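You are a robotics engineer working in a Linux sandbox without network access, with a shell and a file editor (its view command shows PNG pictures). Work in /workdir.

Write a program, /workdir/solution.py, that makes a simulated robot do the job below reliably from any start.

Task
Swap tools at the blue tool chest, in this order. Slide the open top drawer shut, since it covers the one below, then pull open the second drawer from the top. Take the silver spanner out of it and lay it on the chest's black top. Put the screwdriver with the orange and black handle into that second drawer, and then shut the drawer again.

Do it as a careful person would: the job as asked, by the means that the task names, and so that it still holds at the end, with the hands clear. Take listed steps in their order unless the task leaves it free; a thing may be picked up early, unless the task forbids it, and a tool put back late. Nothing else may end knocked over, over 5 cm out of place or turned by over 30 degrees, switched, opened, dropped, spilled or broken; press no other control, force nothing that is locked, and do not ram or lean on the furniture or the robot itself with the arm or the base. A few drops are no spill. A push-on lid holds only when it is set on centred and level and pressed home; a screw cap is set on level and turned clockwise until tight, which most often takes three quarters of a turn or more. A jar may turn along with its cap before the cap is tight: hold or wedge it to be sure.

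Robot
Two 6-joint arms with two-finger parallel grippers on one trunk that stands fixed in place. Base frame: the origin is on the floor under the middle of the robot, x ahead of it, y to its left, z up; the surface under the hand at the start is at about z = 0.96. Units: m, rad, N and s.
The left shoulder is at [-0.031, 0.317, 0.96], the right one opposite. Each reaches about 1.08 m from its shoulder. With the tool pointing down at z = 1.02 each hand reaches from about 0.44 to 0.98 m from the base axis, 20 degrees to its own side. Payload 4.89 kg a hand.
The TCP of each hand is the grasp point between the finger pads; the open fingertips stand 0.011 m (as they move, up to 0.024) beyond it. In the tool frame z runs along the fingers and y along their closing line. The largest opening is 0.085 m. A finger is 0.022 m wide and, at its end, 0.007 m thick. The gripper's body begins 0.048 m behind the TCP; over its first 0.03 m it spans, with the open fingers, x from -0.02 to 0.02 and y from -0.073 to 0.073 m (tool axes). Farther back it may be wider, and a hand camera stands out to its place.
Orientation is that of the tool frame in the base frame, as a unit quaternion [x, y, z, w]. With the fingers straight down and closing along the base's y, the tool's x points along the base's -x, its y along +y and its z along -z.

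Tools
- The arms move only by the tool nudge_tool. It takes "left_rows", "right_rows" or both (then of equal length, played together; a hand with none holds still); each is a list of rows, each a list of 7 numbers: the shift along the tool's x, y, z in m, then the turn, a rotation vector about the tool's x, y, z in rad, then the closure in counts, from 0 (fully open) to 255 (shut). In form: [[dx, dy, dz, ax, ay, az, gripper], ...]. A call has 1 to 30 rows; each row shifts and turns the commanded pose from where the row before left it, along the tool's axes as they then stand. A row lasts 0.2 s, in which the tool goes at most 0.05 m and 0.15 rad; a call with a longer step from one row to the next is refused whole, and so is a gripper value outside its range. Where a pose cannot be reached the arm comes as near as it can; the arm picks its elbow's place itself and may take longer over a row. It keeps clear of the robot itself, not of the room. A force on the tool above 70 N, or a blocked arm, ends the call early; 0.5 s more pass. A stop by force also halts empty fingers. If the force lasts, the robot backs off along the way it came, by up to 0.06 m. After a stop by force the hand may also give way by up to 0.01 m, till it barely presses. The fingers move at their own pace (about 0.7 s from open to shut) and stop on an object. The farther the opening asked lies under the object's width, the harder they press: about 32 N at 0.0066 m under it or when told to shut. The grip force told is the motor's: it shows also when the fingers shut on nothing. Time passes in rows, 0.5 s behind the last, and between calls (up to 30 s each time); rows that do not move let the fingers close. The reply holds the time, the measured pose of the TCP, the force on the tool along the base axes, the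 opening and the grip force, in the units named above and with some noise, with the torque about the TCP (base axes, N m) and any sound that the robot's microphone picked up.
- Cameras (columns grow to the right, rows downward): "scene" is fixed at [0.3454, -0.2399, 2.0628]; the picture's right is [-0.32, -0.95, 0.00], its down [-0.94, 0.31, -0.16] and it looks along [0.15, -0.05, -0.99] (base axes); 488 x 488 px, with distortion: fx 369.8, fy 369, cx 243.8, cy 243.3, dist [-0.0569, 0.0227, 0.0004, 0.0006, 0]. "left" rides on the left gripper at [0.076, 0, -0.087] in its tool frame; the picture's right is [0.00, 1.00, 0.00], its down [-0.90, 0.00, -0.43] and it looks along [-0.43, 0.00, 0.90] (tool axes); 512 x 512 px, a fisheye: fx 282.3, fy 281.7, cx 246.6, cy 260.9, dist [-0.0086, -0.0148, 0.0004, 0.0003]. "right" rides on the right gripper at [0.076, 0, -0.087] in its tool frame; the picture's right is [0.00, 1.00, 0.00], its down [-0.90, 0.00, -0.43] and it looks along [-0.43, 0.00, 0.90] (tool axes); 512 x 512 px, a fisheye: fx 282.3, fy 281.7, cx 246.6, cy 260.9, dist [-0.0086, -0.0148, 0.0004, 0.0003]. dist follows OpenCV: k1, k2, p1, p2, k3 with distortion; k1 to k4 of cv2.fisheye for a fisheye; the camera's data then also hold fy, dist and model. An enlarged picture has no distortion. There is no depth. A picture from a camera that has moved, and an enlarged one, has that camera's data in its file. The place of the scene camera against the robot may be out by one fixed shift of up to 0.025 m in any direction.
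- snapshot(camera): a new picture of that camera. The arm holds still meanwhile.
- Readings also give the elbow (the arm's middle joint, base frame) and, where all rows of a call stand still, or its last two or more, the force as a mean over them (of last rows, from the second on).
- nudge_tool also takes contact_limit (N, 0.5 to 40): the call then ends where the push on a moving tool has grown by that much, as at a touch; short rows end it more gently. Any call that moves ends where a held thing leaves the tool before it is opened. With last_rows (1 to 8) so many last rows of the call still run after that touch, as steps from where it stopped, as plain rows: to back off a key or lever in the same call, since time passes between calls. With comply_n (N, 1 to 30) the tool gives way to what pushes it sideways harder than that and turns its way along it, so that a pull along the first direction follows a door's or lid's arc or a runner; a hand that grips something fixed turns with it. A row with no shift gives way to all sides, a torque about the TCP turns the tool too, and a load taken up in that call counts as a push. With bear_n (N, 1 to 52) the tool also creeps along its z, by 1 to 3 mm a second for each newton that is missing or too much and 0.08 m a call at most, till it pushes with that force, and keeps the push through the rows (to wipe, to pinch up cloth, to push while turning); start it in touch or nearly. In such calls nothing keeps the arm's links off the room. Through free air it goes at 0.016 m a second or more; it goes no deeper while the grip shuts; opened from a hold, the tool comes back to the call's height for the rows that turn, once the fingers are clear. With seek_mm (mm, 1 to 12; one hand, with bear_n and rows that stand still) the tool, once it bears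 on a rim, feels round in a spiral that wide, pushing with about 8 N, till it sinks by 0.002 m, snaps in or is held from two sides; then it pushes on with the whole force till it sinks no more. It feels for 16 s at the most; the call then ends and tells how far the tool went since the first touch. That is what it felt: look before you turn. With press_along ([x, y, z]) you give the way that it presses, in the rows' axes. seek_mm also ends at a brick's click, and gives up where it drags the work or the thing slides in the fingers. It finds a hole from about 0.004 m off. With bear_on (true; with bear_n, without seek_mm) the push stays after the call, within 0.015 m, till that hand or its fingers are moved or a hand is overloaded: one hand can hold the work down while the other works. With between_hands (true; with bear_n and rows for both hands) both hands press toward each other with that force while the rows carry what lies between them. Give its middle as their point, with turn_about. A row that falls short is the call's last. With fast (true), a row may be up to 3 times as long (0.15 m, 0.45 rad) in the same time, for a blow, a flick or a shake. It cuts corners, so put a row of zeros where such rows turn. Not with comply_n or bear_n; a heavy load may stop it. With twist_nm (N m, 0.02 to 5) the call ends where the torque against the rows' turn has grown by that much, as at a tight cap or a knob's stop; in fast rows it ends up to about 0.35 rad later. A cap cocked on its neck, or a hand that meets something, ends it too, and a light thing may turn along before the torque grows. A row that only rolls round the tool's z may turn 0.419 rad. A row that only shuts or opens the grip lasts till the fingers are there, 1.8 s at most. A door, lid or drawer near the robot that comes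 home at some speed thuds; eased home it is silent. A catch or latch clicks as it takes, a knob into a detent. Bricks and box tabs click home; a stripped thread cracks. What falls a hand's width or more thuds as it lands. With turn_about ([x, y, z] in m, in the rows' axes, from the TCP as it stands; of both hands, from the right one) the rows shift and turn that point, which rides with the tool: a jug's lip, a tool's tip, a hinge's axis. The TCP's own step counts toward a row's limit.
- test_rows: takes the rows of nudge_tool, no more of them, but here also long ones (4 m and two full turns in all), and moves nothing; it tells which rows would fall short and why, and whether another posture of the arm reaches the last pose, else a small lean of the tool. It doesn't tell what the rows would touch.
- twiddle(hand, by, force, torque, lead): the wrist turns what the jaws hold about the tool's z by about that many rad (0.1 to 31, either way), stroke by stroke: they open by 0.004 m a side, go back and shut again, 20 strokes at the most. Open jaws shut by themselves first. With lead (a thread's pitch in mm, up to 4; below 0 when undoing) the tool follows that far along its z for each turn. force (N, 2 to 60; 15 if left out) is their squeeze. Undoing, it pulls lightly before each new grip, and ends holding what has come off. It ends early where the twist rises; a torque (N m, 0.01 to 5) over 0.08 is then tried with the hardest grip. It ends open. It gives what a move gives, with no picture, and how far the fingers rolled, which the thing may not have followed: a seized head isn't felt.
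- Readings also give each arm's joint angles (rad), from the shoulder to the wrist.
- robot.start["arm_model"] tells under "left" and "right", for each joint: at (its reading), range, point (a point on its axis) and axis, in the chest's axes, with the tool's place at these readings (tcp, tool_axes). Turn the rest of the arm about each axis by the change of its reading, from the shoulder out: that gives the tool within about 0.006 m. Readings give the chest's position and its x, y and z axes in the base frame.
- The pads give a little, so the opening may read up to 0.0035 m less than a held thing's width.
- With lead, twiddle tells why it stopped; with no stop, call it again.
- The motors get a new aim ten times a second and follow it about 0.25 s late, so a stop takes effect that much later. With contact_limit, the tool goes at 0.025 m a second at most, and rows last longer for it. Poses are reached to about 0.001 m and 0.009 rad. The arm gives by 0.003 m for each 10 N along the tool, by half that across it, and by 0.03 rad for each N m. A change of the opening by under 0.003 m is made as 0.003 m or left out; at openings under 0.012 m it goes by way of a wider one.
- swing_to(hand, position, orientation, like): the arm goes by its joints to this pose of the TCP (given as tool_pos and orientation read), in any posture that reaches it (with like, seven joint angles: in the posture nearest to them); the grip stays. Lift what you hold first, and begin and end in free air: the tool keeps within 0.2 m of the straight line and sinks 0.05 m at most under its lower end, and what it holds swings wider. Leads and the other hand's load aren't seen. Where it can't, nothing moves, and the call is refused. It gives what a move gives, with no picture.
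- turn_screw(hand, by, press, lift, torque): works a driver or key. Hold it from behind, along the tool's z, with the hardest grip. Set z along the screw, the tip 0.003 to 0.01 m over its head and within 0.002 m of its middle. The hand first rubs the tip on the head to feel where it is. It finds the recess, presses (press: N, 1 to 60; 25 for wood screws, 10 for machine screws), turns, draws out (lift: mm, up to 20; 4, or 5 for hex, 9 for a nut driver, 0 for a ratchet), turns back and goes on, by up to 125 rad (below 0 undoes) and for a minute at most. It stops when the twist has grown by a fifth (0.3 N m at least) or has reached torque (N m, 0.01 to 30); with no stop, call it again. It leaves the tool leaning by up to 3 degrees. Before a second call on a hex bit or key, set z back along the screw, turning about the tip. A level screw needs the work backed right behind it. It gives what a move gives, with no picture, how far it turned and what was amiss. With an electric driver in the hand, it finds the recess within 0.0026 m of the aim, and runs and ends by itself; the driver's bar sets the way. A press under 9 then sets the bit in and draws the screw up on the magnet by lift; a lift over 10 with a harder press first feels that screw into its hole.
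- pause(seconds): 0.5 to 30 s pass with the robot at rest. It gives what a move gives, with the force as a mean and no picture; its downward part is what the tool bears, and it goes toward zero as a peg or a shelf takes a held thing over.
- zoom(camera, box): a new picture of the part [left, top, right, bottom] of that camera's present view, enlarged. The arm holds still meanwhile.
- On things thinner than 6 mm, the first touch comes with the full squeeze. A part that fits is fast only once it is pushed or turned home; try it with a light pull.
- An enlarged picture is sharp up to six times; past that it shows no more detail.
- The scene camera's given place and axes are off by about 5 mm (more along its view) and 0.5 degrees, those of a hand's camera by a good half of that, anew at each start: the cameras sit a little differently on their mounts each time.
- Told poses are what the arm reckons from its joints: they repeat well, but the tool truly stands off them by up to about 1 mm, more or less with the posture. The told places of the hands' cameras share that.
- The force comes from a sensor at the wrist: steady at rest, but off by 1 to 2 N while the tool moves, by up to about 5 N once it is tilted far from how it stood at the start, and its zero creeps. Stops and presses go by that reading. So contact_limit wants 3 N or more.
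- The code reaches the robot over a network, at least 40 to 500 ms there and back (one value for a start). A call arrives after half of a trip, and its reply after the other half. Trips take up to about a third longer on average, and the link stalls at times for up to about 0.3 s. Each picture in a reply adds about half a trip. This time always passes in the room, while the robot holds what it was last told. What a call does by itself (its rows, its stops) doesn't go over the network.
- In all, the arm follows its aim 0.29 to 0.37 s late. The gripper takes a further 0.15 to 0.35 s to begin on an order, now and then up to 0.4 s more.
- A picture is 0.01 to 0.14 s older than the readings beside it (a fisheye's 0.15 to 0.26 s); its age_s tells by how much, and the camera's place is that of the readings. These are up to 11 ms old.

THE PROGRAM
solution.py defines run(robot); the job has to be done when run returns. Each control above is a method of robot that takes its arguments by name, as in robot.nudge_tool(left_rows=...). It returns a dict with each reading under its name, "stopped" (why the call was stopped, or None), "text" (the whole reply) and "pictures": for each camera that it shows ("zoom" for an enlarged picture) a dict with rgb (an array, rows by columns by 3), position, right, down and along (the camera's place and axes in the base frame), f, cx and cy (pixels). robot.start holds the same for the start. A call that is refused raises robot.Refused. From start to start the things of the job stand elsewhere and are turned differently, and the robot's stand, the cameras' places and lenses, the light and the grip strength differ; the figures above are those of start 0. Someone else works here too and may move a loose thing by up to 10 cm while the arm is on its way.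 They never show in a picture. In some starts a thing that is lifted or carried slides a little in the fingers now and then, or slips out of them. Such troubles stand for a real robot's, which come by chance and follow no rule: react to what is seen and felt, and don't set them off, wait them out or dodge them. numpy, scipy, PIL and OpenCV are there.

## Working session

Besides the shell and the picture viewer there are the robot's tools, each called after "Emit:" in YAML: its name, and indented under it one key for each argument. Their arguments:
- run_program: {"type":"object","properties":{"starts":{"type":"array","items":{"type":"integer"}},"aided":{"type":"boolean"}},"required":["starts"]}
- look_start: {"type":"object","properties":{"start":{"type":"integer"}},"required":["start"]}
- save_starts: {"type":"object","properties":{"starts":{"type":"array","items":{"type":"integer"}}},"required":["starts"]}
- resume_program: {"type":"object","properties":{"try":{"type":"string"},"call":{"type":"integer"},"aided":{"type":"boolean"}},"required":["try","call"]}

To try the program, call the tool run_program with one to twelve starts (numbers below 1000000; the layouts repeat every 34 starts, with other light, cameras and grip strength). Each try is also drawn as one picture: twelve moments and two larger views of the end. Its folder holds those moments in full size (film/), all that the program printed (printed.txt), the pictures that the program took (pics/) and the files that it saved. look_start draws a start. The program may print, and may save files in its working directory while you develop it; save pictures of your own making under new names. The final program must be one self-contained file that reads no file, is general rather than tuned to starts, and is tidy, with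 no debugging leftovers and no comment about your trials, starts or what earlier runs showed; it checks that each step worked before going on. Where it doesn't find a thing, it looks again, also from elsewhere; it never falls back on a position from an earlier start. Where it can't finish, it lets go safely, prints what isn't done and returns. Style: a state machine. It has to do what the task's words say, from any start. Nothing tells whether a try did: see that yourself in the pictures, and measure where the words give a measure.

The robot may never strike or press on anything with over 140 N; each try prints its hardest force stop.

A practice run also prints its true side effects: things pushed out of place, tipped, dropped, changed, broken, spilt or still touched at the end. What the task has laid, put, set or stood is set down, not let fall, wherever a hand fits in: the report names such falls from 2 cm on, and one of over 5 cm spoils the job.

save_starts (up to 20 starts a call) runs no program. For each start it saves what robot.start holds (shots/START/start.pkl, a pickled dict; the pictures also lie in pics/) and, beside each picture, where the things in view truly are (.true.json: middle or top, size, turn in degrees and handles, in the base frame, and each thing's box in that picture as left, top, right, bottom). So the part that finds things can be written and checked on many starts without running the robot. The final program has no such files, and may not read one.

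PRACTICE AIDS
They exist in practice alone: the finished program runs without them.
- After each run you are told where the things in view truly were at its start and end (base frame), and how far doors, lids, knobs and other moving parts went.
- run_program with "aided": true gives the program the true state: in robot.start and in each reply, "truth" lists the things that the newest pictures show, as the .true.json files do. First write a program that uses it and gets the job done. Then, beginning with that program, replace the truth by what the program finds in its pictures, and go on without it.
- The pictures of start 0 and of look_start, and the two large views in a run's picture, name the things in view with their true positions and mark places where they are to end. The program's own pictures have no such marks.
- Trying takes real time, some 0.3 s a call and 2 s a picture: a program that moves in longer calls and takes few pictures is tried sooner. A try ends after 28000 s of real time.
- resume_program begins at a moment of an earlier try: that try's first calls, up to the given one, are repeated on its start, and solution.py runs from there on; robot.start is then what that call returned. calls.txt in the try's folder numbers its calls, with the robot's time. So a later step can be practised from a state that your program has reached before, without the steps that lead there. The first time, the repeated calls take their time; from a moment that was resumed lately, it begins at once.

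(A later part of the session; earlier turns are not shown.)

```bash
cd /workdir/dev; ls; cat build.sh; wc -l p*.py; cat p1_core.py
```

```text
aid.py
base.py
build.sh
e1.py
e2.py
e3.py
fake.py
kin.py
lib.py
mkresume.py
old_solution.py
ortho.py
p1_core.py
p2_see.py
p3_things.py
p4_move.py
p5_job.py
reach.py
rim.py
sheet.py
t_chest.py
t_cover.py
t_drawer.py
t_fit.py
t_ops.py
t_start.py
t_things.py
trace.py
tri.py
v_things.py
#!/bin/bash
cd /workdir/dev
cat p1_core.py p2_see.py p3_things.py p4_move.py p5_job.py "$@" > ../solution.py
  280 p1_core.py
  132 p2_see.py
  137 p3_things.py
  311 p4_move.py
  531 p5_job.py
 1391 total
"""Swap the spanner and the screwdriver at the blue tool chest.

A state machine (class Job) shuts the top drawer, opens the second one, moves the
spanner to the top and the screwdriver into the drawer, and shuts the drawer again.
Things are found in the pictures, heights and stops are felt with the wrist sensor,
and every move is first checked against a model of the arm and of the chest.
"""
import contextlib
import heapq
import itertools
import math
import random
from collections import Counter, namedtuple

import cv2
import numpy as np
from scipy.optimize import minimize
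from scipy.spatial.transform import Rotation

UP = np.array([0.0, 0.0, 1.0])

# The build of the chest, in its own frame: u runs out of its front, v along its
# width, z up from the floor; the origin lies under the middle of the top.
TOP_Z = 0.96
RIM_Z = 0.972
RIM_INNER = (0.222, 0.332)
BODY = (0.230, 0.340)
PANEL_U = (0.213, 0.227)        # back and face of a shut drawer's front panel
PANEL_V = 0.313
PULL_U = 0.261                  # face of a shut drawer's pull
PULL_V = 0.292
PULL_HEIGHT = 0.0235
PULL_Z = (0.917, 0.8235)        # middles of the top and of the second pull
PANEL_Z = (0.933, 0.8395)       # upper edges of their front panels
FLOOR_Z = 0.759                 # the second drawer's liner
WALL_Z = 0.822                  # upper edge of its side walls
INSIDE_U = -0.196               # its back wall when it is shut
INSIDE_V = 0.298
TRAVEL = 0.375

# Room beside and behind the chest where other furniture may stand, as boxes in its frame.
SURROUNDINGS = (((-2, 0.44, 0), (0.52, 2, 1.06)), ((-2, -2, 0), (0.52, -0.44, 1.06)),
                ((-2, 0.62, 0), (0.52, 2, 3)), ((-2, -2, 0), (0.52, -0.62, 3)), ((-2, -2, 0), (-0.26, 2, 3)))

# The robot's mounting plate and camera pole, as boxes in the base frame.
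PLATE = ((-0.12, -0.55, 0.75), (0.16, 0.55, 0.80))
POLE = ((-0.11, -0.03, 0.80), (-0.05, 0.03, 2.0))
FULL_OPENING = 0.085
PAD_SPHERES = 12
NO_SPHERES = np.zeros((0, 4))
CAMERA = np.array([0.076, 0.0, -0.087])     # a hand camera in its tool frame

Pose = namedtuple("Pose", "point axes")
Surface = namedtuple("Surface", "z low high")   # its height and two corners (u, v)


class Trouble(Exception):
    """A step did not work out."""


class Slip(Trouble):
    """A held tool has left the fingers."""


# ---------------------------------------------------------------- geometry

def unit(vector):
    vector = np.asarray(vector, float)
    return vector / np.linalg.norm(vector)


def cross(a, b):
    return np.array([a[1] * b[2] - a[2] * b[1], a[2] * b[0] - a[0] * b[2], a[0] * b[1] - a[1] * b[0]])


def turn(axis, angle):
    return cv2.Rodrigues(np.asarray(axis, float) * angle)[0]


def turn_between(axes_a, axes_b):
    """Rotation vector, in the first axes, that leads to the second."""
    return Rotation.from_matrix(axes_a.T @ axes_b).as_rotvec()


def tool_axes(fingers, camera_side):
    """Tool orientation with z along `fingers` and x as near as can be to `camera_side`."""
    z = unit(fingers)
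    x = unit(camera_side - z * (z @ camera_side))
    return np.column_stack([x, cross(z, x), z])


def shifted(pose, shift):
    return Pose(pose.point + shift, pose.axes)


def backed_off(pose, distance):
    return shifted(pose, -distance * pose.axes[:, 2])


def leaning(toward, degrees):
    """The downward direction, tilted toward a level one."""
    return math.sin(math.radians(degrees)) * toward - math.cos(math.radians(degrees)) * UP


def swung(direction, degrees):
    """A direction turned about the vertical."""
    return turn(UP, math.radians(degrees)) @ direction


def box_distances(points, boxes):
    """Distance of each point from the nearest box; below zero inside one."""
    beyond = np.maximum(boxes[None, :, 0] - points[:, None], points[:, None] - boxes[None, :, 1])
    outside = np.linalg.norm(np.maximum(beyond, 0), axis=2)
    return (outside + np.minimum(beyond.max(axis=2), 0)).min(axis=1)


def sphere_chain(start, end, radius, count):
    return np.column_stack([np.linspace(start, end, count), np.full(count, radius)])


class Chest:
    """Where the chest stands and how far its two upper drawers are out."""

    def __init__(self, x, y, heading):
        self.origin = np.array([x, y, 0.0])
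        self.heading = heading
        self.axes = turn(UP, heading)
        self.out, self.side = self.axes[:, 0], self.axes[:, 1]
        self.drawn = [0.0, 0.0]

    def at(self, u, v, z):
        return self.to_base(np.array([u, v, z], float))

    def to_base(self, points):
        return points @ self.axes.T + self.origin

    def to_local(self, points):
        return (points - self.origin) @ self.axes

    @property
    def top(self):
        return Surface(TOP_Z, (-RIM_INNER[0], -RIM_INNER[1]), RIM_INNER)

    @property
    def liner(self):
        return Surface(FLOOR_Z, (INSIDE_U + self.drawn[1], -INSIDE_V), (PANEL_U[0] + self.drawn[1], INSIDE_V))

    def open_part(self, surface):
        """The two corners of that part of a surface which has nothing over it."""
        low, high = np.array(surface.low), np.array(surface.high)
        if surface.z < TOP_Z:
            low[0] = PULL_U
        return low, high

    @contextlib.contextmanager
    def supposing(self, index, drawn):
        """Let a drawer count as out by that much for a while."""
        actual, self.drawn[index] = self.drawn[index], drawn
        try:
            yield
        finally:
            self.drawn[index] = actual

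    def boxes(self, sunk=0.0):
        """The chest's parts as boxes; `sunk` lowers the two surfaces that things lie on."""
        (depth, width), (rim_u, rim_v) = BODY, RIM_INNER
        top, second = self.drawn
        parts = [((-depth, -width, PANEL_Z[1]), (depth, width, TOP_Z - sunk)),
                 ((-depth, -width, 0), (depth, width, FLOOR_Z - 0.015)),
                 ((-depth, -width, 0), (depth, -INSIDE_V, PANEL_Z[1])),
                 ((-depth, INSIDE_V, 0), (depth, width, PANEL_Z[1])),
                 ((-depth, -width, 0), (INSIDE_U + second, width, PANEL_Z[1])),
                 ((rim_u, -width, 0.9), (depth, width, RIM_Z)),
                 ((-depth, -width, 0.9), (-rim_u, width, RIM_Z)),
                 ((-depth, rim_v, 0.9), (depth, width, RIM_Z)),
                 ((-depth, -width, 0.9), (depth, -rim_v, RIM_Z)),
                 ((0, -PULL_V, 0), (PULL_U, PULL_V, FLOOR_Z - 0.015)),
                 ((0, -PANEL_V, PANEL_Z[1]), (PANEL_U[1] + top, PANEL_V, PANEL_Z[0])),
                 ((0, -PANEL_V, 0.74), (PANEL_U[1] + second, PANEL_V, FLOOR_Z - sunk)),
                 ((PANEL_U[0] + second, -PANEL_V, 0.74), (PANEL_U[1] + second, PANEL_V, PANEL_Z[1])),
                 ((0, INSIDE_V, 0.74), (PANEL_U[1] + second, PANEL_V, WALL_Z)),
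                 ((0, -PANEL_V, 0.74), (PANEL_U[1] + second, -INSIDE_V, WALL_Z))]
        for drawn, z in zip(self.drawn, PULL_Z):
            parts.append(((PANEL_U[1] + drawn, -PULL_V, z - PULL_HEIGHT / 2),
                          (PULL_U + drawn, PULL_V, z + PULL_HEIGHT / 2)))
        return np.array(parts, float)

    def free_travel(self):
        """How far the second drawer can come out and still stay clear of the robot's plate."""
        front = np.array([[PANEL_U[1], v, FLOOR_Z] for v in np.linspace(-PANEL_V, PANEL_V, 64)])
        for drawn in np.arange(0.0, TRAVEL - 0.02, 0.005):
            if box_distances(self.to_base(front) + drawn * self.out, np.array([PLATE])).min() < 0.015:
                break
        return float(drawn)


# ---------------------------------------------------------------- the hand and the arm

def link_swing(opening):
    """Angle of a finger's link from the tool's axis."""
    return math.asin((opening / 2 - 0.0057) / 0.0575)


def tip_reach(opening):
    """How far the fingertips stand beyond the TCP."""
    return 0.0575 * math.cos(link_swing(opening)) - 0.033


def finger_outline(opening):
    """A finger from its tip to its root, as (half width in x, y, z, radius) in the tool frame."""
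    y, z = opening / 2, tip_reach(opening)
    crank = 0.579 - link_swing(opening)
    knuckle = np.array([y + 0.0245, z - 0.051])
    root = np.array([0.0306 + 0.0317 * math.cos(crank), -0.083 + 0.0317 * math.sin(crank)])
    return [(0.007, y + 0.004, z - 0.004, 0.004), (0.007, y + 0.004, z - 0.015, 0.005),
            (0.007, y + 0.007, z - 0.028, 0.007), (0.013, y + 0.008, z - 0.044, 0.007),
            (0.007, *knuckle, 0.007), (0.007, *(knuckle + root) / 2, 0.008), (0.007, *root, 0.009)]


def hand_spheres(opening):
    """Spheres (x, y, z, radius) in the tool frame that cover pads (first), gripper, camera and flange."""
    fingers = [(a * x, b * y, z, radius)
               for x, y, z, radius in finger_outline(opening) for a in (-1, 1) for b in (-1, 1)]
    body = [(0, 0.015, -0.088, 0.031), (0, -0.015, -0.088, 0.031), (0, 0, -0.115, 0.04),
            (0, 0, -0.15, 0.045), (0, 0, -0.195, 0.045), (-0.043, 0, -0.14, 0.02),
            (0.082, 0, -0.1, 0.026), (0.05, 0, -0.115, 0.018)]
    return np.array(fingers + body)


class ArmModel:
    """Kinematics of one arm in its elbow-up posture; the left arm mirrors the right."""

    def __init__(self, start, side):
        model = start["arm_model"][side]
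        chest = np.array(start["chest position"])
        points = np.array(model["point"]) + chest
        axes = np.array(model["axis"])
        self.mirror = np.array([1.0, -1.0 if side == "left" else 1.0, 1.0])
        self.shoulder = points[0] * self.mirror
        self.upper = np.linalg.norm(cross(points[3] - points[1], axes[1]))
        self.fore = np.linalg.norm(cross(points[4] - points[3], axes[1]))
        self.offset = abs((points[5] - points[0]) @ axes[1])
        self.wrist = abs((points[6] - points[5]) @ axes[5])
        self.tool = abs((np.array(model["tcp"]) + chest - points[5]) @ axes[6])
        self.limits = np.delete(np.array(model["range"]), 2, axis=0)

    def solve(self, pose):
        """Joint angles and spheres along the links for a pose; None if it is out of reach."""
        x, z = pose.axes[:, 0] * self.mirror, pose.axes[:, 2] * self.mirror
        centre = pose.point * self.mirror - self.tool * z
        dx, dy, height = centre - self.shoulder
        if math.hypot(dx, dy) < self.offset + 0.03:
            return None
        radius = math.sqrt(dx * dx + dy * dy - self.offset ** 2)
        pan = math.atan2(dy, dx) - math.atan2(self.offset, radius)
        ahead = np.array([math.cos(pan), math.sin(pan), 0.0])
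        across = cross(UP, ahead)
        if abs(z @ across) > 0.97:
            return None
        link = unit(cross(z, across))
        far, high = radius - self.wrist * (link @ ahead), height - self.wrist * link[2]
        bend = (far * far + high * high - self.upper ** 2 - self.fore ** 2) / (2 * self.upper * self.fore)
        if abs(bend) > 1:
            return None
        bend = math.acos(bend)
        lift = math.atan2(far, high) - math.atan2(self.fore * math.sin(bend), self.upper + self.fore * math.cos(bend))
        joints = np.array([pan, lift, bend, lift + bend - math.atan2(-link[2], link @ ahead),
                           math.acos(z @ across), math.atan2(-x @ cross(z, link), -x @ link)])
        elbow = self.shoulder + self.upper * (math.sin(lift) * ahead + math.cos(lift) * UP)
        first = self.shoulder + far * ahead + high * UP
        spheres = np.vstack([sphere_chain(elbow, first, 0.052, 7),
                             sphere_chain(elbow, elbow + self.offset * across, 0.075, 2),
                             sphere_chain(first, centre - self.wrist * link, 0.06, 3),
                             sphere_chain(centre - 0.5 * self.wrist * link, centre, 0.06, 2)])
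        spheres[:, :3] *= self.mirror
        return joints, spheres

    def margin(self, joints):
        """Angle left to the nearest joint limit, or to the stretched elbow."""
        return min((joints - self.limits[:, 0]).min(), (self.limits[:, 1] - joints).min(), joints[2] - 0.15)
```

```bash
cd /workdir/dev; cat p4_move.py
```

```text
# ---------------------------------------------------------------- moving

LEAST_ROOM = 0.004      # no move is planned with less clearance
TIGHT = 0.012           # with less than this a move goes slowly and ends at a touch
LEAST_MARGIN = 0.08     # no joint is planned to come nearer to its end

# How a hand comes down on a surface: from the hover, along its fingers, to the pose.
Landing = namedtuple("Landing", "pose hover opening")


def best_first(options, judge):
    """Yield the judge's results, cheapest first, judging no more options than it takes.

    Options are (cost, option) pairs. The judge returns (further cost, result); an endless cost drops one.
    """
    heap = [(cost, rank, False, option) for rank, (cost, option) in enumerate(options)]
    heapq.heapify(heap)
    while heap:
        cost, rank, judged, item = heapq.heappop(heap)
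        if judged:
            yield item
            continue
        further, result = judge(*item)
        if further < math.inf:
            heapq.heappush(heap, (cost + further, rank, True, result))


class Arm:
    """One arm: its readings, the pose it was last sent to, its load, and straight moves."""

    def __init__(self, cell, side):
        self.cell, self.side = cell, side
        self.model = ArmModel(cell.reading, side)
        self.aim = self.pose
        self.closure = 0
        self.load = NO_SPHERES
        self.rest = Pose(np.array([0.36, -0.34, 1.28]) * self.model.mirror, tool_axes(-UP, np.array([-1.0, 0, 0])))

    @property
    def pose(self):
        reading = self.cell.reading
        return Pose(np.array(reading[self.side + "_tool_pos"]),
                    Rotation.from_quat(reading[self.side + "_orientation"]).as_matrix())

    @property
    def opening(self):
        return min(self.cell.reading[self.side + "_gripper_width"], FULL_OPENING)

    @property
    def holding(self):
        return len(self.load) > 0

    @property
    def parked(self):
        return np.linalg.norm(self.aim.point - self.rest.point) < 0.02

    def spheres(self, pose, hand):
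        """Joint angles and the spheres of hand and links in the base frame; None if out of reach."""
        solved = self.model.solve(pose)
        if solved is None:
            return None
        spheres = np.vstack([hand, solved[1]])
        spheres[:len(hand), :3] = pose.point + hand[:, :3] @ pose.axes.T
        return solved[0], spheres

    def line(self, start, end, step=0.04):
        """Poses along a straight move; the last joint goes the way that its range allows."""
        ends = [self.model.solve(pose) for pose in (start, end)]
        spins = [0.0, 0.0] if None in ends else [joints[5] * self.model.mirror[1] for joints, _ in ends]
        first = start.axes @ turn(UP, -spins[0])
        swing = turn_between(first, end.axes @ turn(UP, -spins[1]))
        spin = spins[1] - spins[0]
        angle = np.linalg.norm(swing[:2]) + abs(swing[2] + spin)
        count = math.ceil(max(np.linalg.norm(end.point - start.point), angle / 3, 1e-6) / step)
        return [Pose(start.point + t * (end.point - start.point), first @ turn(swing, t) @ turn(UP, spins[0] + t * spin))
                for t in np.arange(1, count + 1) / count]

    def path(self, corners, step):
        return (pose for a, b in zip(corners, corners[1:]) for pose in self.line(a, b, step))

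    def rows(self, poses):
        return [[*map(float, a.axes.T @ (b.point - a.point)), *map(float, turn_between(a.axes, b.axes)), self.closure]
                for a, b in zip([self.aim] + poses, poses)]

    def agrees(self, corners):
        """Whether the robot's own check finds the poses along these corners reachable."""
        poses = list(self.path([self.aim] + corners, 0.15))
        if len(poses) > 30:
            poses = list(self.path([self.aim] + corners, 0.35))
        try:
            reply = self.cell.robot.test_rows(**{self.side + "_rows": self.rows(poses)})
        except self.cell.robot.Refused:
            return True
        return "fall short" not in reply["text"]

    def send(self, poses, **limits):
        """One call of rows; False if it was stopped or fell short."""
        stopped = self.cell.nudge(**{self.side + "_rows": self.rows(poses)}, **limits)
        self.aim, pose = poses[-1], self.pose
        off = np.linalg.norm(pose.point - self.aim.point)
        turned = np.linalg.norm(turn_between(pose.axes, self.aim.axes))
        if stopped or off > 0.0025 or turned > 0.02:
            self.aim = pose
        return not stopped and off < 0.01 and turned < 0.06

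    def follow(self, poses, **limits):
        """Go through the poses; False if a touch, or anything else, ended the move early."""
        arrived = all(self.send(poses[first:first + 30], **limits) for first in range(0, len(poses), 30))
        if self.holding and not arrived:
            self.send([self.aim] * 2)
        if self.holding and self.opening < 0.0015:
            self.load = NO_SPHERES
            raise Slip("it slipped out of the fingers")
        return arrived

    def move(self, goal, step=0.02, **limits):
        return self.follow(self.line(self.aim, goal, step), **limits)

    def shift(self, shift, step=0.02, **limits):
        return self.move(shifted(self.aim, shift), step, **limits)

    def touch_down(self, pose, force=4):
        """Go along the fingers till they or their load touch; returns how far short of the pose that is."""
        near = backed_off(pose, 0.008)
        if self.short_of(near) < 0.002 or self.move(near, contact_limit=force + 1):
            self.move(backed_off(pose, -0.01), 0.002, contact_limit=force)
        return self.short_of(pose)

    def short_of(self, pose):
        return (pose.point - self.pose.point) @ pose.axes[:, 2]

    def set_opening(self, opening):
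        closure = round(255 * (1 - opening / FULL_OPENING))
        if closure != self.closure or abs(self.opening - opening) > 0.004:
            self.closure = closure
            self.follow([self.aim])

    def look(self):
        self.follow([self.aim])
        reply = self.cell.robot.snapshot(camera=self.side)
        return View(reply["pictures"][self.side], self.pose, self.opening)


class Cell:
    """The robot in its room: both arms, the chest, what lies about, and ways that keep clear of them."""

    def __init__(self, robot):
        self.robot = robot
        self.reading = robot.start
        self.arms = [Arm(self, "right"), Arm(self, "left")]
        self.chest = None
        self.obstacles = NO_SPHERES
        self.setbacks = 0
        self.chance = random.Random(0)

    def nudge(self, **arguments):
        self.reading = self.robot.nudge_tool(**arguments)
        return self.reading["stopped"]

    def other(self, arm):
        return self.arms[arm is self.arms[0]]

    def ranked(self, options, judge):
        """Like best_first, for options that begin with an arm.

        Changing arms costs a little, and after setbacks the order is stirred so that other ways get their turn.
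        """
        change = {arm: 0 if self.other(arm).parked else 4 for arm in self.arms}
        return best_first([(cost + change[option[0]] + 12 * self.setbacks * self.chance.random(), option)
                           for cost, option in options], judge)

    def room(self, arm, poses, opening, load=NO_SPHERES, landing=False, pads=True):
        """Yield clearance and joint margin for each pose; the other arm counts as parked.

        In passing, the two surfaces count as higher, for what may lie on them; in a landing,
        pads and load may meet them. Without `pads`, these may touch anything.
        """
        other = self.other(arm)
        balls = np.vstack([other.spheres(other.rest, hand_spheres(FULL_OPENING))[1] + (0, 0, 0, 0.03), self.obstacles])
        hand = np.vstack([load, hand_spheres(opening)[0 if pads else PAD_SPHERES:]])
        low = len(load) + pads * PAD_SPHERES
        if self.chest:
            boxes = [np.vstack([self.chest.boxes(sunk), SURROUNDINGS]) for sunk in ((0.03, 0) if landing else (-0.02,) * 2)]
        for pose in poses:
            placed = arm.spheres(pose, hand)
            if placed is None:
                yield -math.inf, -math.inf
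                continue
            centres, radii = placed[1][:, :3], placed[1][:, 3]
            gaps = np.minimum(box_distances(centres, np.array([PLATE, POLE])) - 0.02,
                              (np.linalg.norm(centres[:, None] - balls[:, :3], axis=2) - balls[:, 3]).min(axis=1))
            if self.chest:
                parts = np.split(self.chest.to_local(centres), [low])
                gaps = np.minimum(gaps, np.concatenate([box_distances(*pair) for pair in zip(parts, boxes)]))
            yield (gaps - radii).min(), arm.model.margin(placed[0])

    def penalty(self, arm, poses, opening, **manner):
        """Cost for tight room or joints near their ends at these poses; endless if they will not do."""
        worst = 0.0
        for clearance, margin in self.room(arm, poses, opening, **manner):
            if clearance < LEAST_ROOM or margin < LEAST_MARGIN:
                return math.inf
            worst = max(worst, 2500 * max(0, 0.016 - clearance) + 60 * max(0, 0.35 - margin))
        return worst

    def landing(self, arm, pose, opening, width=0.0, load=NO_SPHERES):
        """Cost and Landing for a hand that passes both with that opening and, shut to a width, with a load."""
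        def cost(poses):
            free = self.penalty(arm, poses, opening, landing=True)
            return max(free, self.penalty(arm, poses, width, load=load, landing=True)) if free < math.inf else free

        poses = [backed_off(pose, height / -pose.axes[2, 2]) for height in (0, 0.013, 0.027, 0.04, 0.05, 0.06)]
        lower = cost(poses[:4])
        upper = cost(poses[4:]) if lower < math.inf else lower
        if upper < lower + 10:
            return max(lower, upper), Landing(pose, poses[-1], opening)
        return lower + 10, Landing(pose, poses[3], opening)

    def ways(self, start, goal, spins):
        """Corners of the ways worth trying: straight, or out of a nook (with a spin, if given), up, across and down."""
        def exits(pose):
            if self.chest is None or pose.point[2] > TOP_Z:
                return [pose]
            to_middle = np.mean(self.chest.open_part(self.chest.liner), axis=0)[0] - self.chest.to_local(pose.point)[0]
            outs = [shifted(pose, by * self.chest.out) for by in (0.015, 0.06, to_middle)]
            return [pose, *outs] + [Pose(outs[-1].point, swung(pose.axes, spin)) for spin in spins]

        def raised(pose, z):
            return pose if pose.point[2] > z else shifted(pose, (z - pose.point[2]) * UP)

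        ways = {}
        for leave, enter, z in itertools.product(exits(start), exits(goal), (1.04, 1.09, 1.17)):
            up, over = raised(leave, z), raised(enter, z)
            for middle in ([], [up], [over], [up, over]):
                corners = {np.append(*pose).round(4).tobytes(): pose for pose in [start, leave, *middle, enter]}
                ways[tuple(corners)] = [pose for pose in corners.values() if pose is not goal] + [goal]
        return [corners if len(corners) > 1 else [start, goal] for corners in ways.values()]

    def route(self, arm, start, goal, opening, load):
        """Corners of the best clear way between two poses, or None; a tight start may be left."""
        first_clearance, first_margin = next(self.room(arm, [start], opening, load))

        def judge(*corners):
            cost = 0.0
            for count, (clearance, margin) in enumerate(self.room(arm, arm.path(corners, 0.015), opening, load)):
                if (clearance < min(LEAST_ROOM, max(first_clearance, -0.03) - 0.002 + 0.004 * count)
                        or margin < min(LEAST_MARGIN, first_margin) - 0.03):
                    return math.inf, None
                cost += 5 * max(0, 0.03 - clearance)
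            return cost, list(corners)

        if self.penalty(arm, [goal], opening, load=load) == math.inf:
            return None
        for spins in ((), (-80, -40, 40, 80))[:1 + bool(len(load))]:
            options = [(sum(0.02 + np.linalg.norm(a.point - b.point) for a, b in zip(corners, corners[1:]))
                        + 0.1 * self.setbacks * self.chance.random(), corners) for corners in self.ways(start, goal, spins)]
            for corners in best_first(options, judge):
                return corners
        return None

    def travel(self, arm, goal, opening=None, then=()):
        """Go to the goal by a clear way; False if there is none, or if the poses in `then` are out of reach."""
        narrow = arm.opening if opening is None else min(arm.opening, opening)
        corners = self.route(arm, arm.aim, goal, narrow, arm.load)
        if corners is None:
            return False
        if goal is not arm.rest:
            self.park(self.other(arm))
        if not arm.agrees(corners[1:] + list(then)):
            return False
        if narrow < arm.opening:
            arm.set_opening(opening)
        for start, end in zip(corners, corners[1:]):
            clearance, _ = min(self.room(arm, arm.line(start, end, 0.015), narrow, arm.load))
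            limits = dict(contact_limit=12) if clearance < TIGHT else {}
            if not arm.move(end, 0.025 if arm.holding else 0.04, **limits):
                arm.follow(arm.line(arm.aim, start, 0.01)[:3])
                raise Trouble(f"the {arm.side} arm was stopped on its way")
        if opening is not None:
            arm.set_opening(opening)
        return True

    def park(self, arm):
        if not arm.parked and not self.travel(arm, arm.rest):
            arm.shift(-0.04 * arm.aim.axes[:, 2], contact_limit=12)
            raise Trouble(f"the {arm.side} arm found no way to its rest")

    def survey(self, target, distance, slant, bearing):
        """A hand camera's view of a point, from about this distance, slant and side."""
        def judge(arm, distance, slant, bearing):
            toward = swung(-self.chest.out, bearing)
            axes = tool_axes(leaning(toward, 0.8 * slant - 8), -toward - UP)
            pose = Pose(target - distance * leaning(toward, slant) - axes @ CAMERA, axes)
            return self.penalty(arm, [pose], FULL_OPENING), (arm, pose)

        options = [(300 * abs(d) + abs(s) + 0.3 * abs(b), (arm, distance + d, slant + s, bearing + b))
                   for arm in self.arms for d in (0, -0.05, 0.05) for s in (0, 8, -8, 16) for b in (0, -25, 25)]
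        for arm, pose in self.ranked(options, judge):
            if self.travel(arm, pose, FULL_OPENING):
                return arm.look()
        for arm in self.arms:
            self.park(arm)
        raise Trouble("no viewpoint can be reached")

    def overview(self):
        """The fixed camera's view, with both arms out of the way."""
        for arm in self.arms:
            self.park(arm)
        return View(self.robot.snapshot(camera="scene")["pictures"]["scene"])
```

```bash
cd /workdir/dev; sed -n 1,330p p5_job.py
```

```text
# ---------------------------------------------------------------- the drawers

def tip_pose(point, axes):
    """The pose with the shut fingertips over a point of a level surface and their lowest corner on it."""
    sag = 0.011 * abs(axes[2, 0]) + 0.007 * abs(axes[2, 1])
    return Pose(point + sag * UP - tip_reach(0) * axes[:, 2], axes)


def push_drawer(cell, index, until):
    """Push a drawer by its pull, till it is out by `until` or home; returns how far it is still out."""
    chest = cell.chest
    start = chest.drawn[index]

    def judge(arm, v, lean, bearing):
        toward = swung(-chest.out, bearing)
        axes = tool_axes(leaning(toward, lean), -toward)
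        home = Pose(chest.at(PULL_U, v, PULL_Z[index]) - axes @ (-0.011, 0, tip_reach(0)), axes)
        worst = 0.0
        for drawn in np.linspace(start, until, 4):
            with chest.supposing(index, drawn):
                poses = [shifted(home, (drawn + gap) * chest.out) for gap in (0, 0.04)]
                worst = max(worst, cell.penalty(arm, poses, 0, pads=False))
        return worst, (arm, home)

    options = [(60 * abs(v) + 0.2 * abs(lean - 30) + 0.2 * abs(bearing), (arm, v, lean, bearing))
               for arm in cell.arms for v in (0, -0.08, 0.08, -0.16, 0.16)
               for lean in (10, 20, 30, 40, 50) for bearing in (0, -20, 20)]
    for arm, home in cell.ranked(options, judge):
        if cell.travel(arm, shifted(home, (start + 0.04) * chest.out), 0, then=[shifted(home, until * chest.out)]):
            break
    else:
        raise Trouble("the drawer's pull is out of reach")
    if arm.move(shifted(home, max(until, 0.018) * chest.out), 0.04, contact_limit=40) and not until:
        arm.shift(-0.034 * chest.out, 0.002, contact_limit=40 if cell.setbacks else 20)
    left = float((arm.pose.point - home.point) @ chest.out)
    chest.drawn[index] = max(left, 0.0)
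    arm.shift(0.04 * chest.out)
    return left


def unlatch_drawer(cell):
    """Pinch the second pull with a level hand and draw it out of its catch."""
    chest = cell.chest
    start, end, opening = chest.drawn[1], 0.085, 0.055

    def judge(arm, v, bearing, camera_side):
        axes = tool_axes(swung(-chest.out, bearing), camera_side * chest.side)
        home = Pose(chest.at(PULL_U - 0.001, v, PULL_Z[1]), axes)
        poses = [shifted(home, drawn * chest.out) for drawn in (start + 0.012, start + 0.06, end + 0.04)]
        return cell.penalty(arm, poses, opening, pads=False), (arm, home)

    options = [(40 * abs(v) + 0.3 * abs(bearing), (arm, v, bearing, camera_side))
               for arm in cell.arms for v in (0, -0.07, 0.07, -0.14, 0.14, -0.21, 0.21)
               for bearing in (0, -12, 12, -24, 24) for camera_side in (1, -1)]
    for arm, home in cell.ranked(options, judge):
        before, grip, clear = (shifted(home, drawn * chest.out) for drawn in (start + 0.06, start, end + 0.04))
        if cell.travel(arm, before, opening, then=[grip, clear]):
            break
    else:
        raise Trouble("the second pull is out of reach")

    def pinched():
        return abs(arm.opening - PULL_HEIGHT) < 0.006

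    arm.move(grip, 0.04, contact_limit=8)
    arm.set_opening(0)
    if pinched() and arm.shift(0.02 * chest.out, 0.003) and pinched():
        arm.shift((end - start - 0.02) * chest.out, 0.008)
    held = pinched()
    chest.drawn[1] = max(0.0, float((arm.pose.point - home.point) @ chest.out))
    arm.set_opening(opening)
    arm.shift(0.04 * chest.out)
    if not held or chest.drawn[1] < end - 0.01:
        raise Trouble("the second drawer did not follow the fingers")


def draw_drawer(cell):
    """Hook the shut fingers behind the second drawer's front and pull it out till it stops."""
    chest = cell.chest
    start, end = chest.drawn[1], chest.free_travel()

    def judge(arm, v, lean, camera_side):
        axes = tool_axes(leaning(-chest.out, lean), camera_side * chest.out)
        home = Pose(chest.at(PANEL_U[0] - 0.012, v, PANEL_Z[1]) - axes @ (0, 0, tip_reach(0) - 0.016), axes)
        entry = shifted(home, (start - 0.012) * chest.out)
        cost = cell.penalty(arm, [backed_off(entry, 0.06), entry], 0, pads=False)
        with chest.supposing(1, end + 0.02):
            cost = max(cost, cell.penalty(arm, [shifted(home, (end + 0.008) * chest.out)], 0, pads=False))
        return cost, (arm, home, entry)

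    options = [(60 * abs(v) + 0.3 * lean - 3 * camera_side, (arm, v, lean, camera_side))
               for arm in cell.arms for v in (0, -0.08, 0.08, -0.16, 0.16)
               for lean in (12, 18, 24, 30) for camera_side in (1, -1)]
    for arm, home, entry in cell.ranked(options, judge):
        if cell.travel(arm, backed_off(entry, 0.05), 0, then=[entry, shifted(home, (end + 0.02) * chest.out)]):
            break
    else:
        raise Trouble("the second drawer's front is out of reach")
    if arm.move(entry, contact_limit=6):
        if arm.move(shifted(home, end * chest.out), 0.04, contact_limit=40):
            arm.shift(0.028 * chest.out, 0.002, contact_limit=8)
        chest.drawn[1] = float(np.clip((arm.pose.point - home.point) @ chest.out, start, TRAVEL))
        arm.shift(-0.012 * chest.out)
    arm.move(backed_off(arm.aim, 0.06))


# ---------------------------------------------------------------- handling a tool

# A way of taking a tool: the arm, its Landing, and the tool's spheres in the tool frame.
Grip = namedtuple("Grip", "arm landing load")
# A way of drawing one along with the shut fingertips: a Landing, the stroke's poses, and a hover after them.
Raking = namedtuple("Raking", "arm landing stroke clear pressing")


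def carried(pose, lie, new_lie):
    """Where a pose goes that moves along with a tool from one lie to another."""
    spin = turn(UP, math.atan2(cross(lie.way, new_lie.way)[2], lie.way @ new_lie.way))
    return Pose(new_lie.point + spin @ (pose.point - lie.point), spin @ pose.axes)


def grips(cell, thing, lie):
    """Yield the ways to take a tool where it lies, best first; it counts as slimmer where it is near a wall."""
    centres = thing_spheres(thing, lie)[:, :3]
    to_wall = box_distances(cell.chest.to_local(centres), cell.chest.boxes(0.05))
    radii = np.minimum([radius for _, radius in thing.outline], to_wall - 0.01)

    def judge(arm, flip, lean, roll, shift, play):
        axes = turn(lie.way, math.radians(roll)) @ tool_axes(leaning(lie.way, lean), flip * lie.way)
        opening = thing.width + play - 0.0006 * abs(roll)
        sag = 0.011 * abs(axes[2, 0]) + (opening / 2 + 0.007) * abs(axes[2, 1])
        past_axis = (thing.height - sag) / -axes[2, 2]
        pose = Pose(lie.point + shift * lie.way + (past_axis - tip_reach(opening)) * axes[:, 2], axes)
        load = np.column_stack([(centres - pose.point) @ axes, radii])
        cost, landing = cell.landing(arm, pose, opening, thing.width, load)
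        return cost + 3 * np.linalg.norm(turn_between(arm.aim.axes, axes)), Grip(arm, landing, load)

    options = [(abs(lean) + 2.5 * abs(roll) + 500 * abs(shift) + 2000 * (0.029 - play), (arm, flip, lean, roll, shift, play))
               for arm in cell.arms for flip in (1, -1) for lean in range(-50, 51, 5)
               for roll in thing.rolls for shift in thing.shifts for play in ((0.029,) if roll else (0.029, 0.018))]
    return cell.ranked(options, judge)


def spots(cell, thing, lie, surface):
    """(cost, lie) for the lies that are well within a surface and apart from what else lies about."""
    chest = cell.chest
    low, high = chest.open_part(surface)
    places = level_grid(*(np.linspace(a + 0.04, b - 0.04, 13) for a, b in zip(low, high)), surface.z + thing.height)
    found = []
    for angle in range(0, 360, 15):
        way = swung(chest.out, angle)
        for point in chest.to_base(places).reshape(-1, 3):
            centres, radii = np.hsplit(thing_spheres(thing, Lie(point, way)), [3])
            flat = chest.to_local(centres)[:, :2]
            edge = (np.minimum(flat - low, high - flat) - radii).min()
            apart = np.linalg.norm(centres[:, None] - cell.obstacles[:, :3], axis=2).min(initial=1)
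            if edge > 0.015 and apart > 0.08:
                effort = 30 * np.linalg.norm((point - lie.point)[:2]) + 3 * math.acos(np.clip(way @ lie.way, -1, 1))
                found.append((effort + 600 * max(0, 0.07 - edge) + 300 * max(0, 0.17 - apart), Lie(point, way)))
    return found


def placings(cell, thing, lie, grip, free_spots):
    """Yield the best few (spot, Landing) for setting down a tool that was gripped at a lie."""
    def judge(arm, spot, play):
        pose = carried(grip.landing.pose, lie, spot)
        cost, landing = cell.landing(arm, pose, thing.width + play, thing.width, grip.load)
        return cost, (spot, landing)

    options = [(cost + 1000 * (0.02 - play), (grip.arm, spot, play)) for cost, spot in free_spots for play in (0.02, 0.01)]
    return itertools.islice(cell.ranked(options, judge), 8)


def rakings(cell, thing, lie, surface):
    """Yield the ways to draw a tool toward the handy part of its surface, from behind or by pressing on it."""
    chest = cell.chest
    low, high = chest.open_part(surface)
    v = chest.to_local(lie.point)[1]
    middle, across = lie.point - thing.height * UP, cross(UP, lie.way)
    to_handy = chest.at(max((low[0] + high[0]) / 2, high[0] - 0.14), np.clip(v, -0.12, 0.12), surface.z) - middle
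    contacts = [(0, middle - (thing.width / 2 + 0.016) * side, side, False) for side in (across, -across)]
    contacts += [(20 + 200 * abs(along), middle + along * lie.way + height * UP, unit(to_handy + 0.02 * chest.out), True)
                 for along, height in thing.presses]

    def judge(arm, contact, heading, pressing, length, lean, bearing, camera_side):
        def raking(gone, lean):
            toward, tilt = swung(-heading, bearing), math.radians(lean)
            overhang = 0.008 * math.cos(tilt) + (0 if pressing else 1.5 * thing.height * math.tan(tilt))
            return tip_pose(contact + (gone - overhang) * heading,
                            tool_axes(leaning(toward, lean), swung(toward, camera_side)))

        cost, landing = cell.landing(arm, raking(0, lean), 0)
        for last_lean in (lean, lean / 2, 0) if cost < math.inf else ():
            stroke = [raking(t * length, lean + t * (last_lean - lean)) for t in np.linspace(0, 1, 9)[1:]]
            further, leaving = cell.landing(arm, stroke[-1], 0)
            further = max(cost, further, cell.penalty(arm, stroke, 0, landing=True))
            if further < math.inf:
                return further + 0.2 * (lean - last_lean), Raking(arm, landing, stroke, leaving.hover, pressing)
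        return math.inf, None

    options = []
    for cost, contact, heading, pressing in contacts:
        wanted = min(to_handy @ heading, 0.12)
        options += [(cost - 500 * length + 0.5 * lean + 0.3 * abs(bearing) + 0.02 * abs(camera_side - 180),
                     (arm, contact, heading, pressing, length + (0 if pressing else 0.013), lean, bearing, camera_side))
                    for length in (wanted, wanted / 2) if length > 0.015
                    for arm in cell.arms for lean in (0, 12, 24, 33, 40, 46, 52)
                    for bearing in (0, -20, 20, -40, 40) for camera_side in (0, 90, 135, 180, 225, 270)]
    return cell.ranked(options, judge)


# ---------------------------------------------------------------- the job

STEPS = ("shut the top drawer", "open the second drawer", "lay the spanner on the top",
         "put the screwdriver into the second drawer", "shut the second drawer")
VIEWPOINTS = ((0, 0), (0.12, 14), (-0.12, 14), (0, 22))     # shift along the chest, further slant
FAINT, SURE = 0.25, 0.45                                    # scores of a sighting
MOST_VISITS = 14


class Job:
    """The state machine. Each state does one thing, checks it and returns the next state."""

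    def __init__(self, robot):
        self.cell = Cell(robot)
        self.step = 0
        self.visits = Counter()
        self.lies = {}          # where the tools were last seen, or laid
        self.surface = None     # where the present tool is expected
        self.laid = False       # whether it was set down on its goal
        self.repeats = 0        # how often it has been found again at one place
        self.grip = self.spot = self.landing = None

    @property
    def chest(self):
        return self.cell.chest

    @property
    def thing(self):
        return SPANNER if self.step <= 2 else SCREWDRIVER

    @property
    def goal(self):
        return self.chest.top if self.thing is SPANNER else self.chest.liner

    def run(self):
        state = self.find_chest
        try:
            while state and self.visits[state] < MOST_VISITS:
                self.visits[state] += 1
                try:
                    state = state()
                except Slip as slip:
                    print(f"The {self.thing.name}: {slip}.")
                    state = self.slipped
                except (Trouble, self.cell.robot.Refused) as trouble:
                    print(f"While trying to {STEPS[self.step]}: {trouble}.")
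                    self.cell.setbacks += 1
                    state = self.resumption()
        finally:
            self.withdraw()

    def resumption(self):
        """The state that takes up the present step again."""
        if any(arm.holding for arm in self.cell.arms):
            return self.carry
        return (self.find_chest, self.check_open, self.find_thing, self.find_thing, self.check_shut)[self.step]

    def step_done(self):
        self.step += 1
        self.visits.clear()
        self.cell.setbacks = self.repeats = 0
        self.laid = False

    def withdraw(self):
        """Set down whatever is still held, park both arms and tell what is left."""
        for arm in self.cell.arms:
            with contextlib.suppress(Trouble, self.cell.robot.Refused):
                if arm.holding:
                    arm.shift(-0.4 * UP, contact_limit=5)
                    arm.load = NO_SPHERES
                    arm.set_opening(self.thing.width + 0.015)
                    arm.move(backed_off(arm.aim, 0.04), contact_limit=12)
            with contextlib.suppress(Trouble, self.cell.robot.Refused):
                self.cell.park(arm)
        print("Not done: " + "; ".join(STEPS[self.step:]) + "." if self.step < len(STEPS) else "Done.")

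    def look_at(self, surface, viewpoint=0):
        """A hand camera's view of the top or into the second drawer, from one of the viewpoints."""
        v, slant = VIEWPOINTS[viewpoint]
        if surface.z == TOP_Z:
            return self.cell.survey(self.chest.at(0.03, v, TOP_Z), 0.43, 30 + slant / 2, -120 * v)
        target = self.chest.at(BODY[0] + self.chest.drawn[1] / 2, v, FLOOR_Z)
        return self.cell.survey(target, 0.4, 5 + slant, -120 * v)

    def note(self, thing, lie):
        """Remember a tool's lie; all but the present tool are obstacles."""
        self.lies[thing] = lie
        self.cell.obstacles = np.vstack(
            [NO_SPHERES] + [thing_spheres(*entry) for entry in self.lies.items() if entry[0] is not self.thing])

    # ------------------------------------------------ the chest and its drawers

    def find_chest(self):
        cell, attempt = self.cell, self.visits[self.find_chest] - 1
        overview = cell.overview()
        wide = overview if attempt % 3 == 0 else cell.arms[attempt % 3 - 1].look()
        cell.chest, _ = fit_chest(wide, spot_chest(wide))
        cell.chest.drawn[0] = see_drawer(wide, cell.chest, 0) or cell.chest.free_travel()
        view = cell.survey(cell.chest.at(0.06, 0, TOP_Z), 0.47, 38, 0)
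        chest, sides = fit_chest(view, cell.chest)
        if sides[0] < 0.08 or sides[2:].max() < 0.08:
            raise Trouble("the chest is not clearly in view")
        chest.drawn[0] = see_drawer(view, chest, 0) or cell.chest.drawn[0]
        cell.chest = chest
        screwdriver = see_screwdriver(view, chest, chest.top) or see_screwdriver(overview, chest, chest.top)
        if screwdriver:
            self.note(SCREWDRIVER, screwdriver)
        return self.shut_top

    def shut_top(self):
        left = push_drawer(self.cell, 0, 0)
        if abs(left) > 0.013:
            raise Trouble(f"the top drawer stopped {left:.3f} m from home")
        self.chest.origin += left * self.chest.out
        self.chest.drawn[0] = 0.0
        self.step_done()
        return self.unlatch
```

```bash
cd /workdir/dev; sed -n 331,800p p5_job.py
```

```text
    def unlatch(self):
        unlatch_drawer(self.cell)
        return self.draw_out

    def draw_out(self):
        draw_drawer(self.cell)
        return self.check_open

    def gauge_drawer(self):
        """Hold the second drawer's felt travel against the pictures; where none bears it out, they win."""
        seen = []
        for viewpoint in range(3):
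            seen.append(see_drawer(self.look_at(self.chest.liner, viewpoint), self.chest, 1) or 0.0)
            if abs(seen[-1] - self.chest.drawn[1]) < 0.035:
                return self.chest.drawn[1]
        self.chest.drawn[1] = float(np.median(seen))
        return self.chest.drawn[1]

    def check_open(self):
        drawn = self.gauge_drawer()
        if drawn < 0.07:
            return self.unlatch
        if drawn < max(0.15, self.chest.free_travel() - 0.05 * self.visits[self.draw_out]):
            self.cell.setbacks += 1
            return self.draw_out
        self.step_done()
        self.surface = self.chest.liner
        return self.find_thing

    def shut_second(self):
        if self.chest.drawn[1] > 0.22:
            push_drawer(self.cell, 1, 0.12)
            return self.shut_second
        left = push_drawer(self.cell, 1, 0)
        if abs(left) > 0.006:
            raise Trouble(f"the second drawer stopped {left:.3f} m from home")
        self.chest.drawn[1] = 0.0
        return self.check_shut

    def check_shut(self):
        if self.gauge_drawer() > 0:
            return self.shut_second
        self.step_done()
        return None

    # ------------------------------------------------ the tools

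    def sight(self, view, surface):
        """The present tool's best lie on a surface in a view, and the score of that sighting."""
        screwdriver = see_screwdriver(view, self.chest, surface)
        if self.thing is SCREWDRIVER:
            return screwdriver, float(screwdriver is not None)
        if surface.z == TOP_Z:
            if screwdriver:
                self.note(SCREWDRIVER, screwdriver)
            screwdriver = self.lies.get(SCREWDRIVER)
        return see_spanner(view, self.chest, surface, screwdriver)

    def search(self):
        """Look over both surfaces till the sightings of one place add up; returns (lie, surface) or None."""
        near = self.surface
        far = self.chest.liner if near.z == TOP_Z else self.chest.top
        sightings = [(FAINT, self.lies[self.thing])] if self.laid else []
        best = 0, None
        for surface, viewpoint in ((near, 0), (near, 3), (far, 0), (near, 1), (near, 2), (far, 3), (far, 1), (far, 2)):
            lie, score = self.sight(self.look_at(surface, viewpoint), surface)
            if score >= FAINT:
                sightings.append((score, lie))
                support = sum(score for score, other in sightings if np.linalg.norm(other.point - lie.point) < 0.025)
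                if support > best[0]:
                    best = support, (lie, surface)
                if support >= SURE + 0.15 * self.repeats:
                    break
        return best[1]

    def find_thing(self):
        thing, found = self.thing, self.search()
        if found:
            lie, self.surface = found
            before = self.lies.get(thing)
            same = self.visits[self.reach] and np.linalg.norm(before.point - lie.point) < 0.015
            self.repeats = self.repeats + 1 if same else 0
            self.cell.setbacks = self.repeats
            self.note(thing, lie)
            self.laid = self.laid and self.surface == self.goal
        elif not self.laid:
            raise Trouble(f"the {thing.name} is nowhere to be seen")
        if not self.laid:
            if self.surface != self.goal or self.visits[self.find_thing] < MOST_VISITS - 2:
                return self.reach
            print(f"The {thing.name} fell to its place and could not be taken up again.")
        self.step_done()
        self.surface = self.chest.top
        return self.find_thing if thing is SPANNER else self.shut_second

    def reach(self):
        """Bring a hand over the tool, in a grip with which it can also be carried and set down."""
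        cell, thing, lie = self.cell, self.thing, self.lies[self.thing]
        if self.repeats % 4 == 3:
            return self.rake
        free_spots = spots(cell, thing, lie, self.goal)
        for grip in itertools.islice(grips(cell, thing, lie), 40):
            arm, (pose, hover, opening), load = grip
            if (any(cell.route(arm, hover, landing.hover, thing.width, load)
                    for _, landing in itertools.islice(placings(cell, thing, lie, grip, free_spots), 3))
                    and cell.travel(arm, hover, opening, then=[pose])):
                self.grip = grip
                return self.take_aim
        return self.rake

    def take_aim(self):
        """Look again from close by: the tool may have been moved meanwhile."""
        thing, before = self.thing, self.lies[self.thing]
        arm, (pose, _, opening), load = self.grip
        seen, score = self.sight(arm.look(), self.surface)
        across = cross(UP, before.way)
        if (score < FAINT or abs((seen.point - before.point) @ before.way) > 0.03
                or abs((seen.point - before.point) @ across) > 0.018 or abs(seen.way @ across) > 0.2):
            return self.pick_up if self.repeats else self.find_thing
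        lie = Lie(before.point + across * ((seen.point - before.point) @ across), seen.way * np.sign(seen.way @ before.way))
        cost, landing = self.cell.landing(arm, carried(pose, before, lie), opening, thing.width, load)
        self.note(thing, lie)
        if cost == math.inf:
            return self.pick_up if np.linalg.norm(lie.point - before.point) < 0.004 else self.reach
        self.grip = Grip(arm, landing, load)
        arm.move(landing.hover, contact_limit=8)
        return self.pick_up

    def pick_up(self):
        thing = self.thing
        arm, (pose, hover, opening), load = self.grip
        if arm.touch_down(pose) < 0.008:
            arm.move(backed_off(arm.aim, tip_reach(thing.width) - tip_reach(opening) - 0.001))
            arm.set_opening(0)
            if abs(arm.opening - thing.width) < 0.003 + 0.1 * thing.width:
                self.grip, arm.load = Grip(arm, Landing(arm.pose, hover, opening), load), load
                if not arm.move(hover, 0.01, contact_limit=12):
                    raise Trouble(f"the {thing.name} caught on something")
                return self.carry
            arm.set_opening(opening)
        arm.move(hover, contact_limit=12)
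        print(f"The {thing.name} was not between the fingers.")
        return self.find_thing

    def rake(self):
        """Rake a tool that cannot be gripped toward a handier place, with the shut fingertips."""
        cell, thing = self.cell, self.thing
        ways = rakings(cell, thing, self.lies[thing], self.surface)
        for arm, landing, stroke, clear, pressing in itertools.islice(ways, 40):
            if (cell.route(arm, clear, arm.rest, 0, NO_SPHERES)
                    and cell.travel(arm, landing.hover, 0, then=[landing.pose, stroke[-1]])):
                break
        else:
            raise Trouble(f"the {thing.name} is out of reach")
        drawn = abs(arm.touch_down(landing.pose)) < 0.009
        if drawn:
            felt = ((arm.pose.point - landing.pose.point)[2] + (-0.0012 if pressing else 0.001)) * UP
            corners = [arm.aim] + [shifted(pose, felt) for pose in [landing.pose] + stroke]
            drawn = arm.follow(list(arm.path(corners, 0.006)), contact_limit=15)
        arm.move(clear if drawn else backed_off(arm.aim, 0.04), contact_limit=12)
        return self.find_thing

    def carry(self):
        cell, thing, lie, arm = self.cell, self.thing, self.lies[self.thing], self.grip.arm
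        for self.spot, self.landing in placings(cell, thing, lie, self.grip, spots(cell, thing, lie, self.goal)):
            if cell.travel(arm, self.landing.hover, then=[self.landing.pose]):
                break
        else:
            raise Trouble(f"there is no way to a free place for the {thing.name}")
        screwdriver = thing is SPANNER and see_screwdriver(arm.look(), self.chest, self.goal)
        if screwdriver and np.linalg.norm(screwdriver.point - self.spot.point) < 0.1:
            self.note(SCREWDRIVER, screwdriver)
            return self.carry
        return self.set_down

    def set_down(self):
        """Lower the tool till the surface bears it; one that has turned in the fingers is pressed level."""
        arm, (pose, hover, opening) = self.grip.arm, self.landing
        if arm.touch_down(pose) > 0.006 and arm.touch_down(pose, force=12) > 0.015:
            arm.move(hover)
            raise Trouble(f"the {self.thing.name} met something on its way down")
        arm.load = NO_SPHERES
        arm.set_opening(opening)
        arm.move(hover)
        self.note(self.thing, self.spot)
        self.surface, self.laid = self.goal, True
        return self.find_thing

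    def slipped(self):
        """Get the hand clear, and expect the tool on the surface under it."""
        arm = self.grip.arm
        u, _, z = self.chest.to_local(arm.pose.point)
        self.surface = self.chest.top if u < BODY[0] and z > TOP_Z else self.chest.liner
        lacking = self.surface.z + 0.06 - z
        if lacking > 0:
            arm.move(backed_off(arm.aim, lacking), contact_limit=12)
        return self.find_thing


def run(robot):
    Job(robot).run()
```

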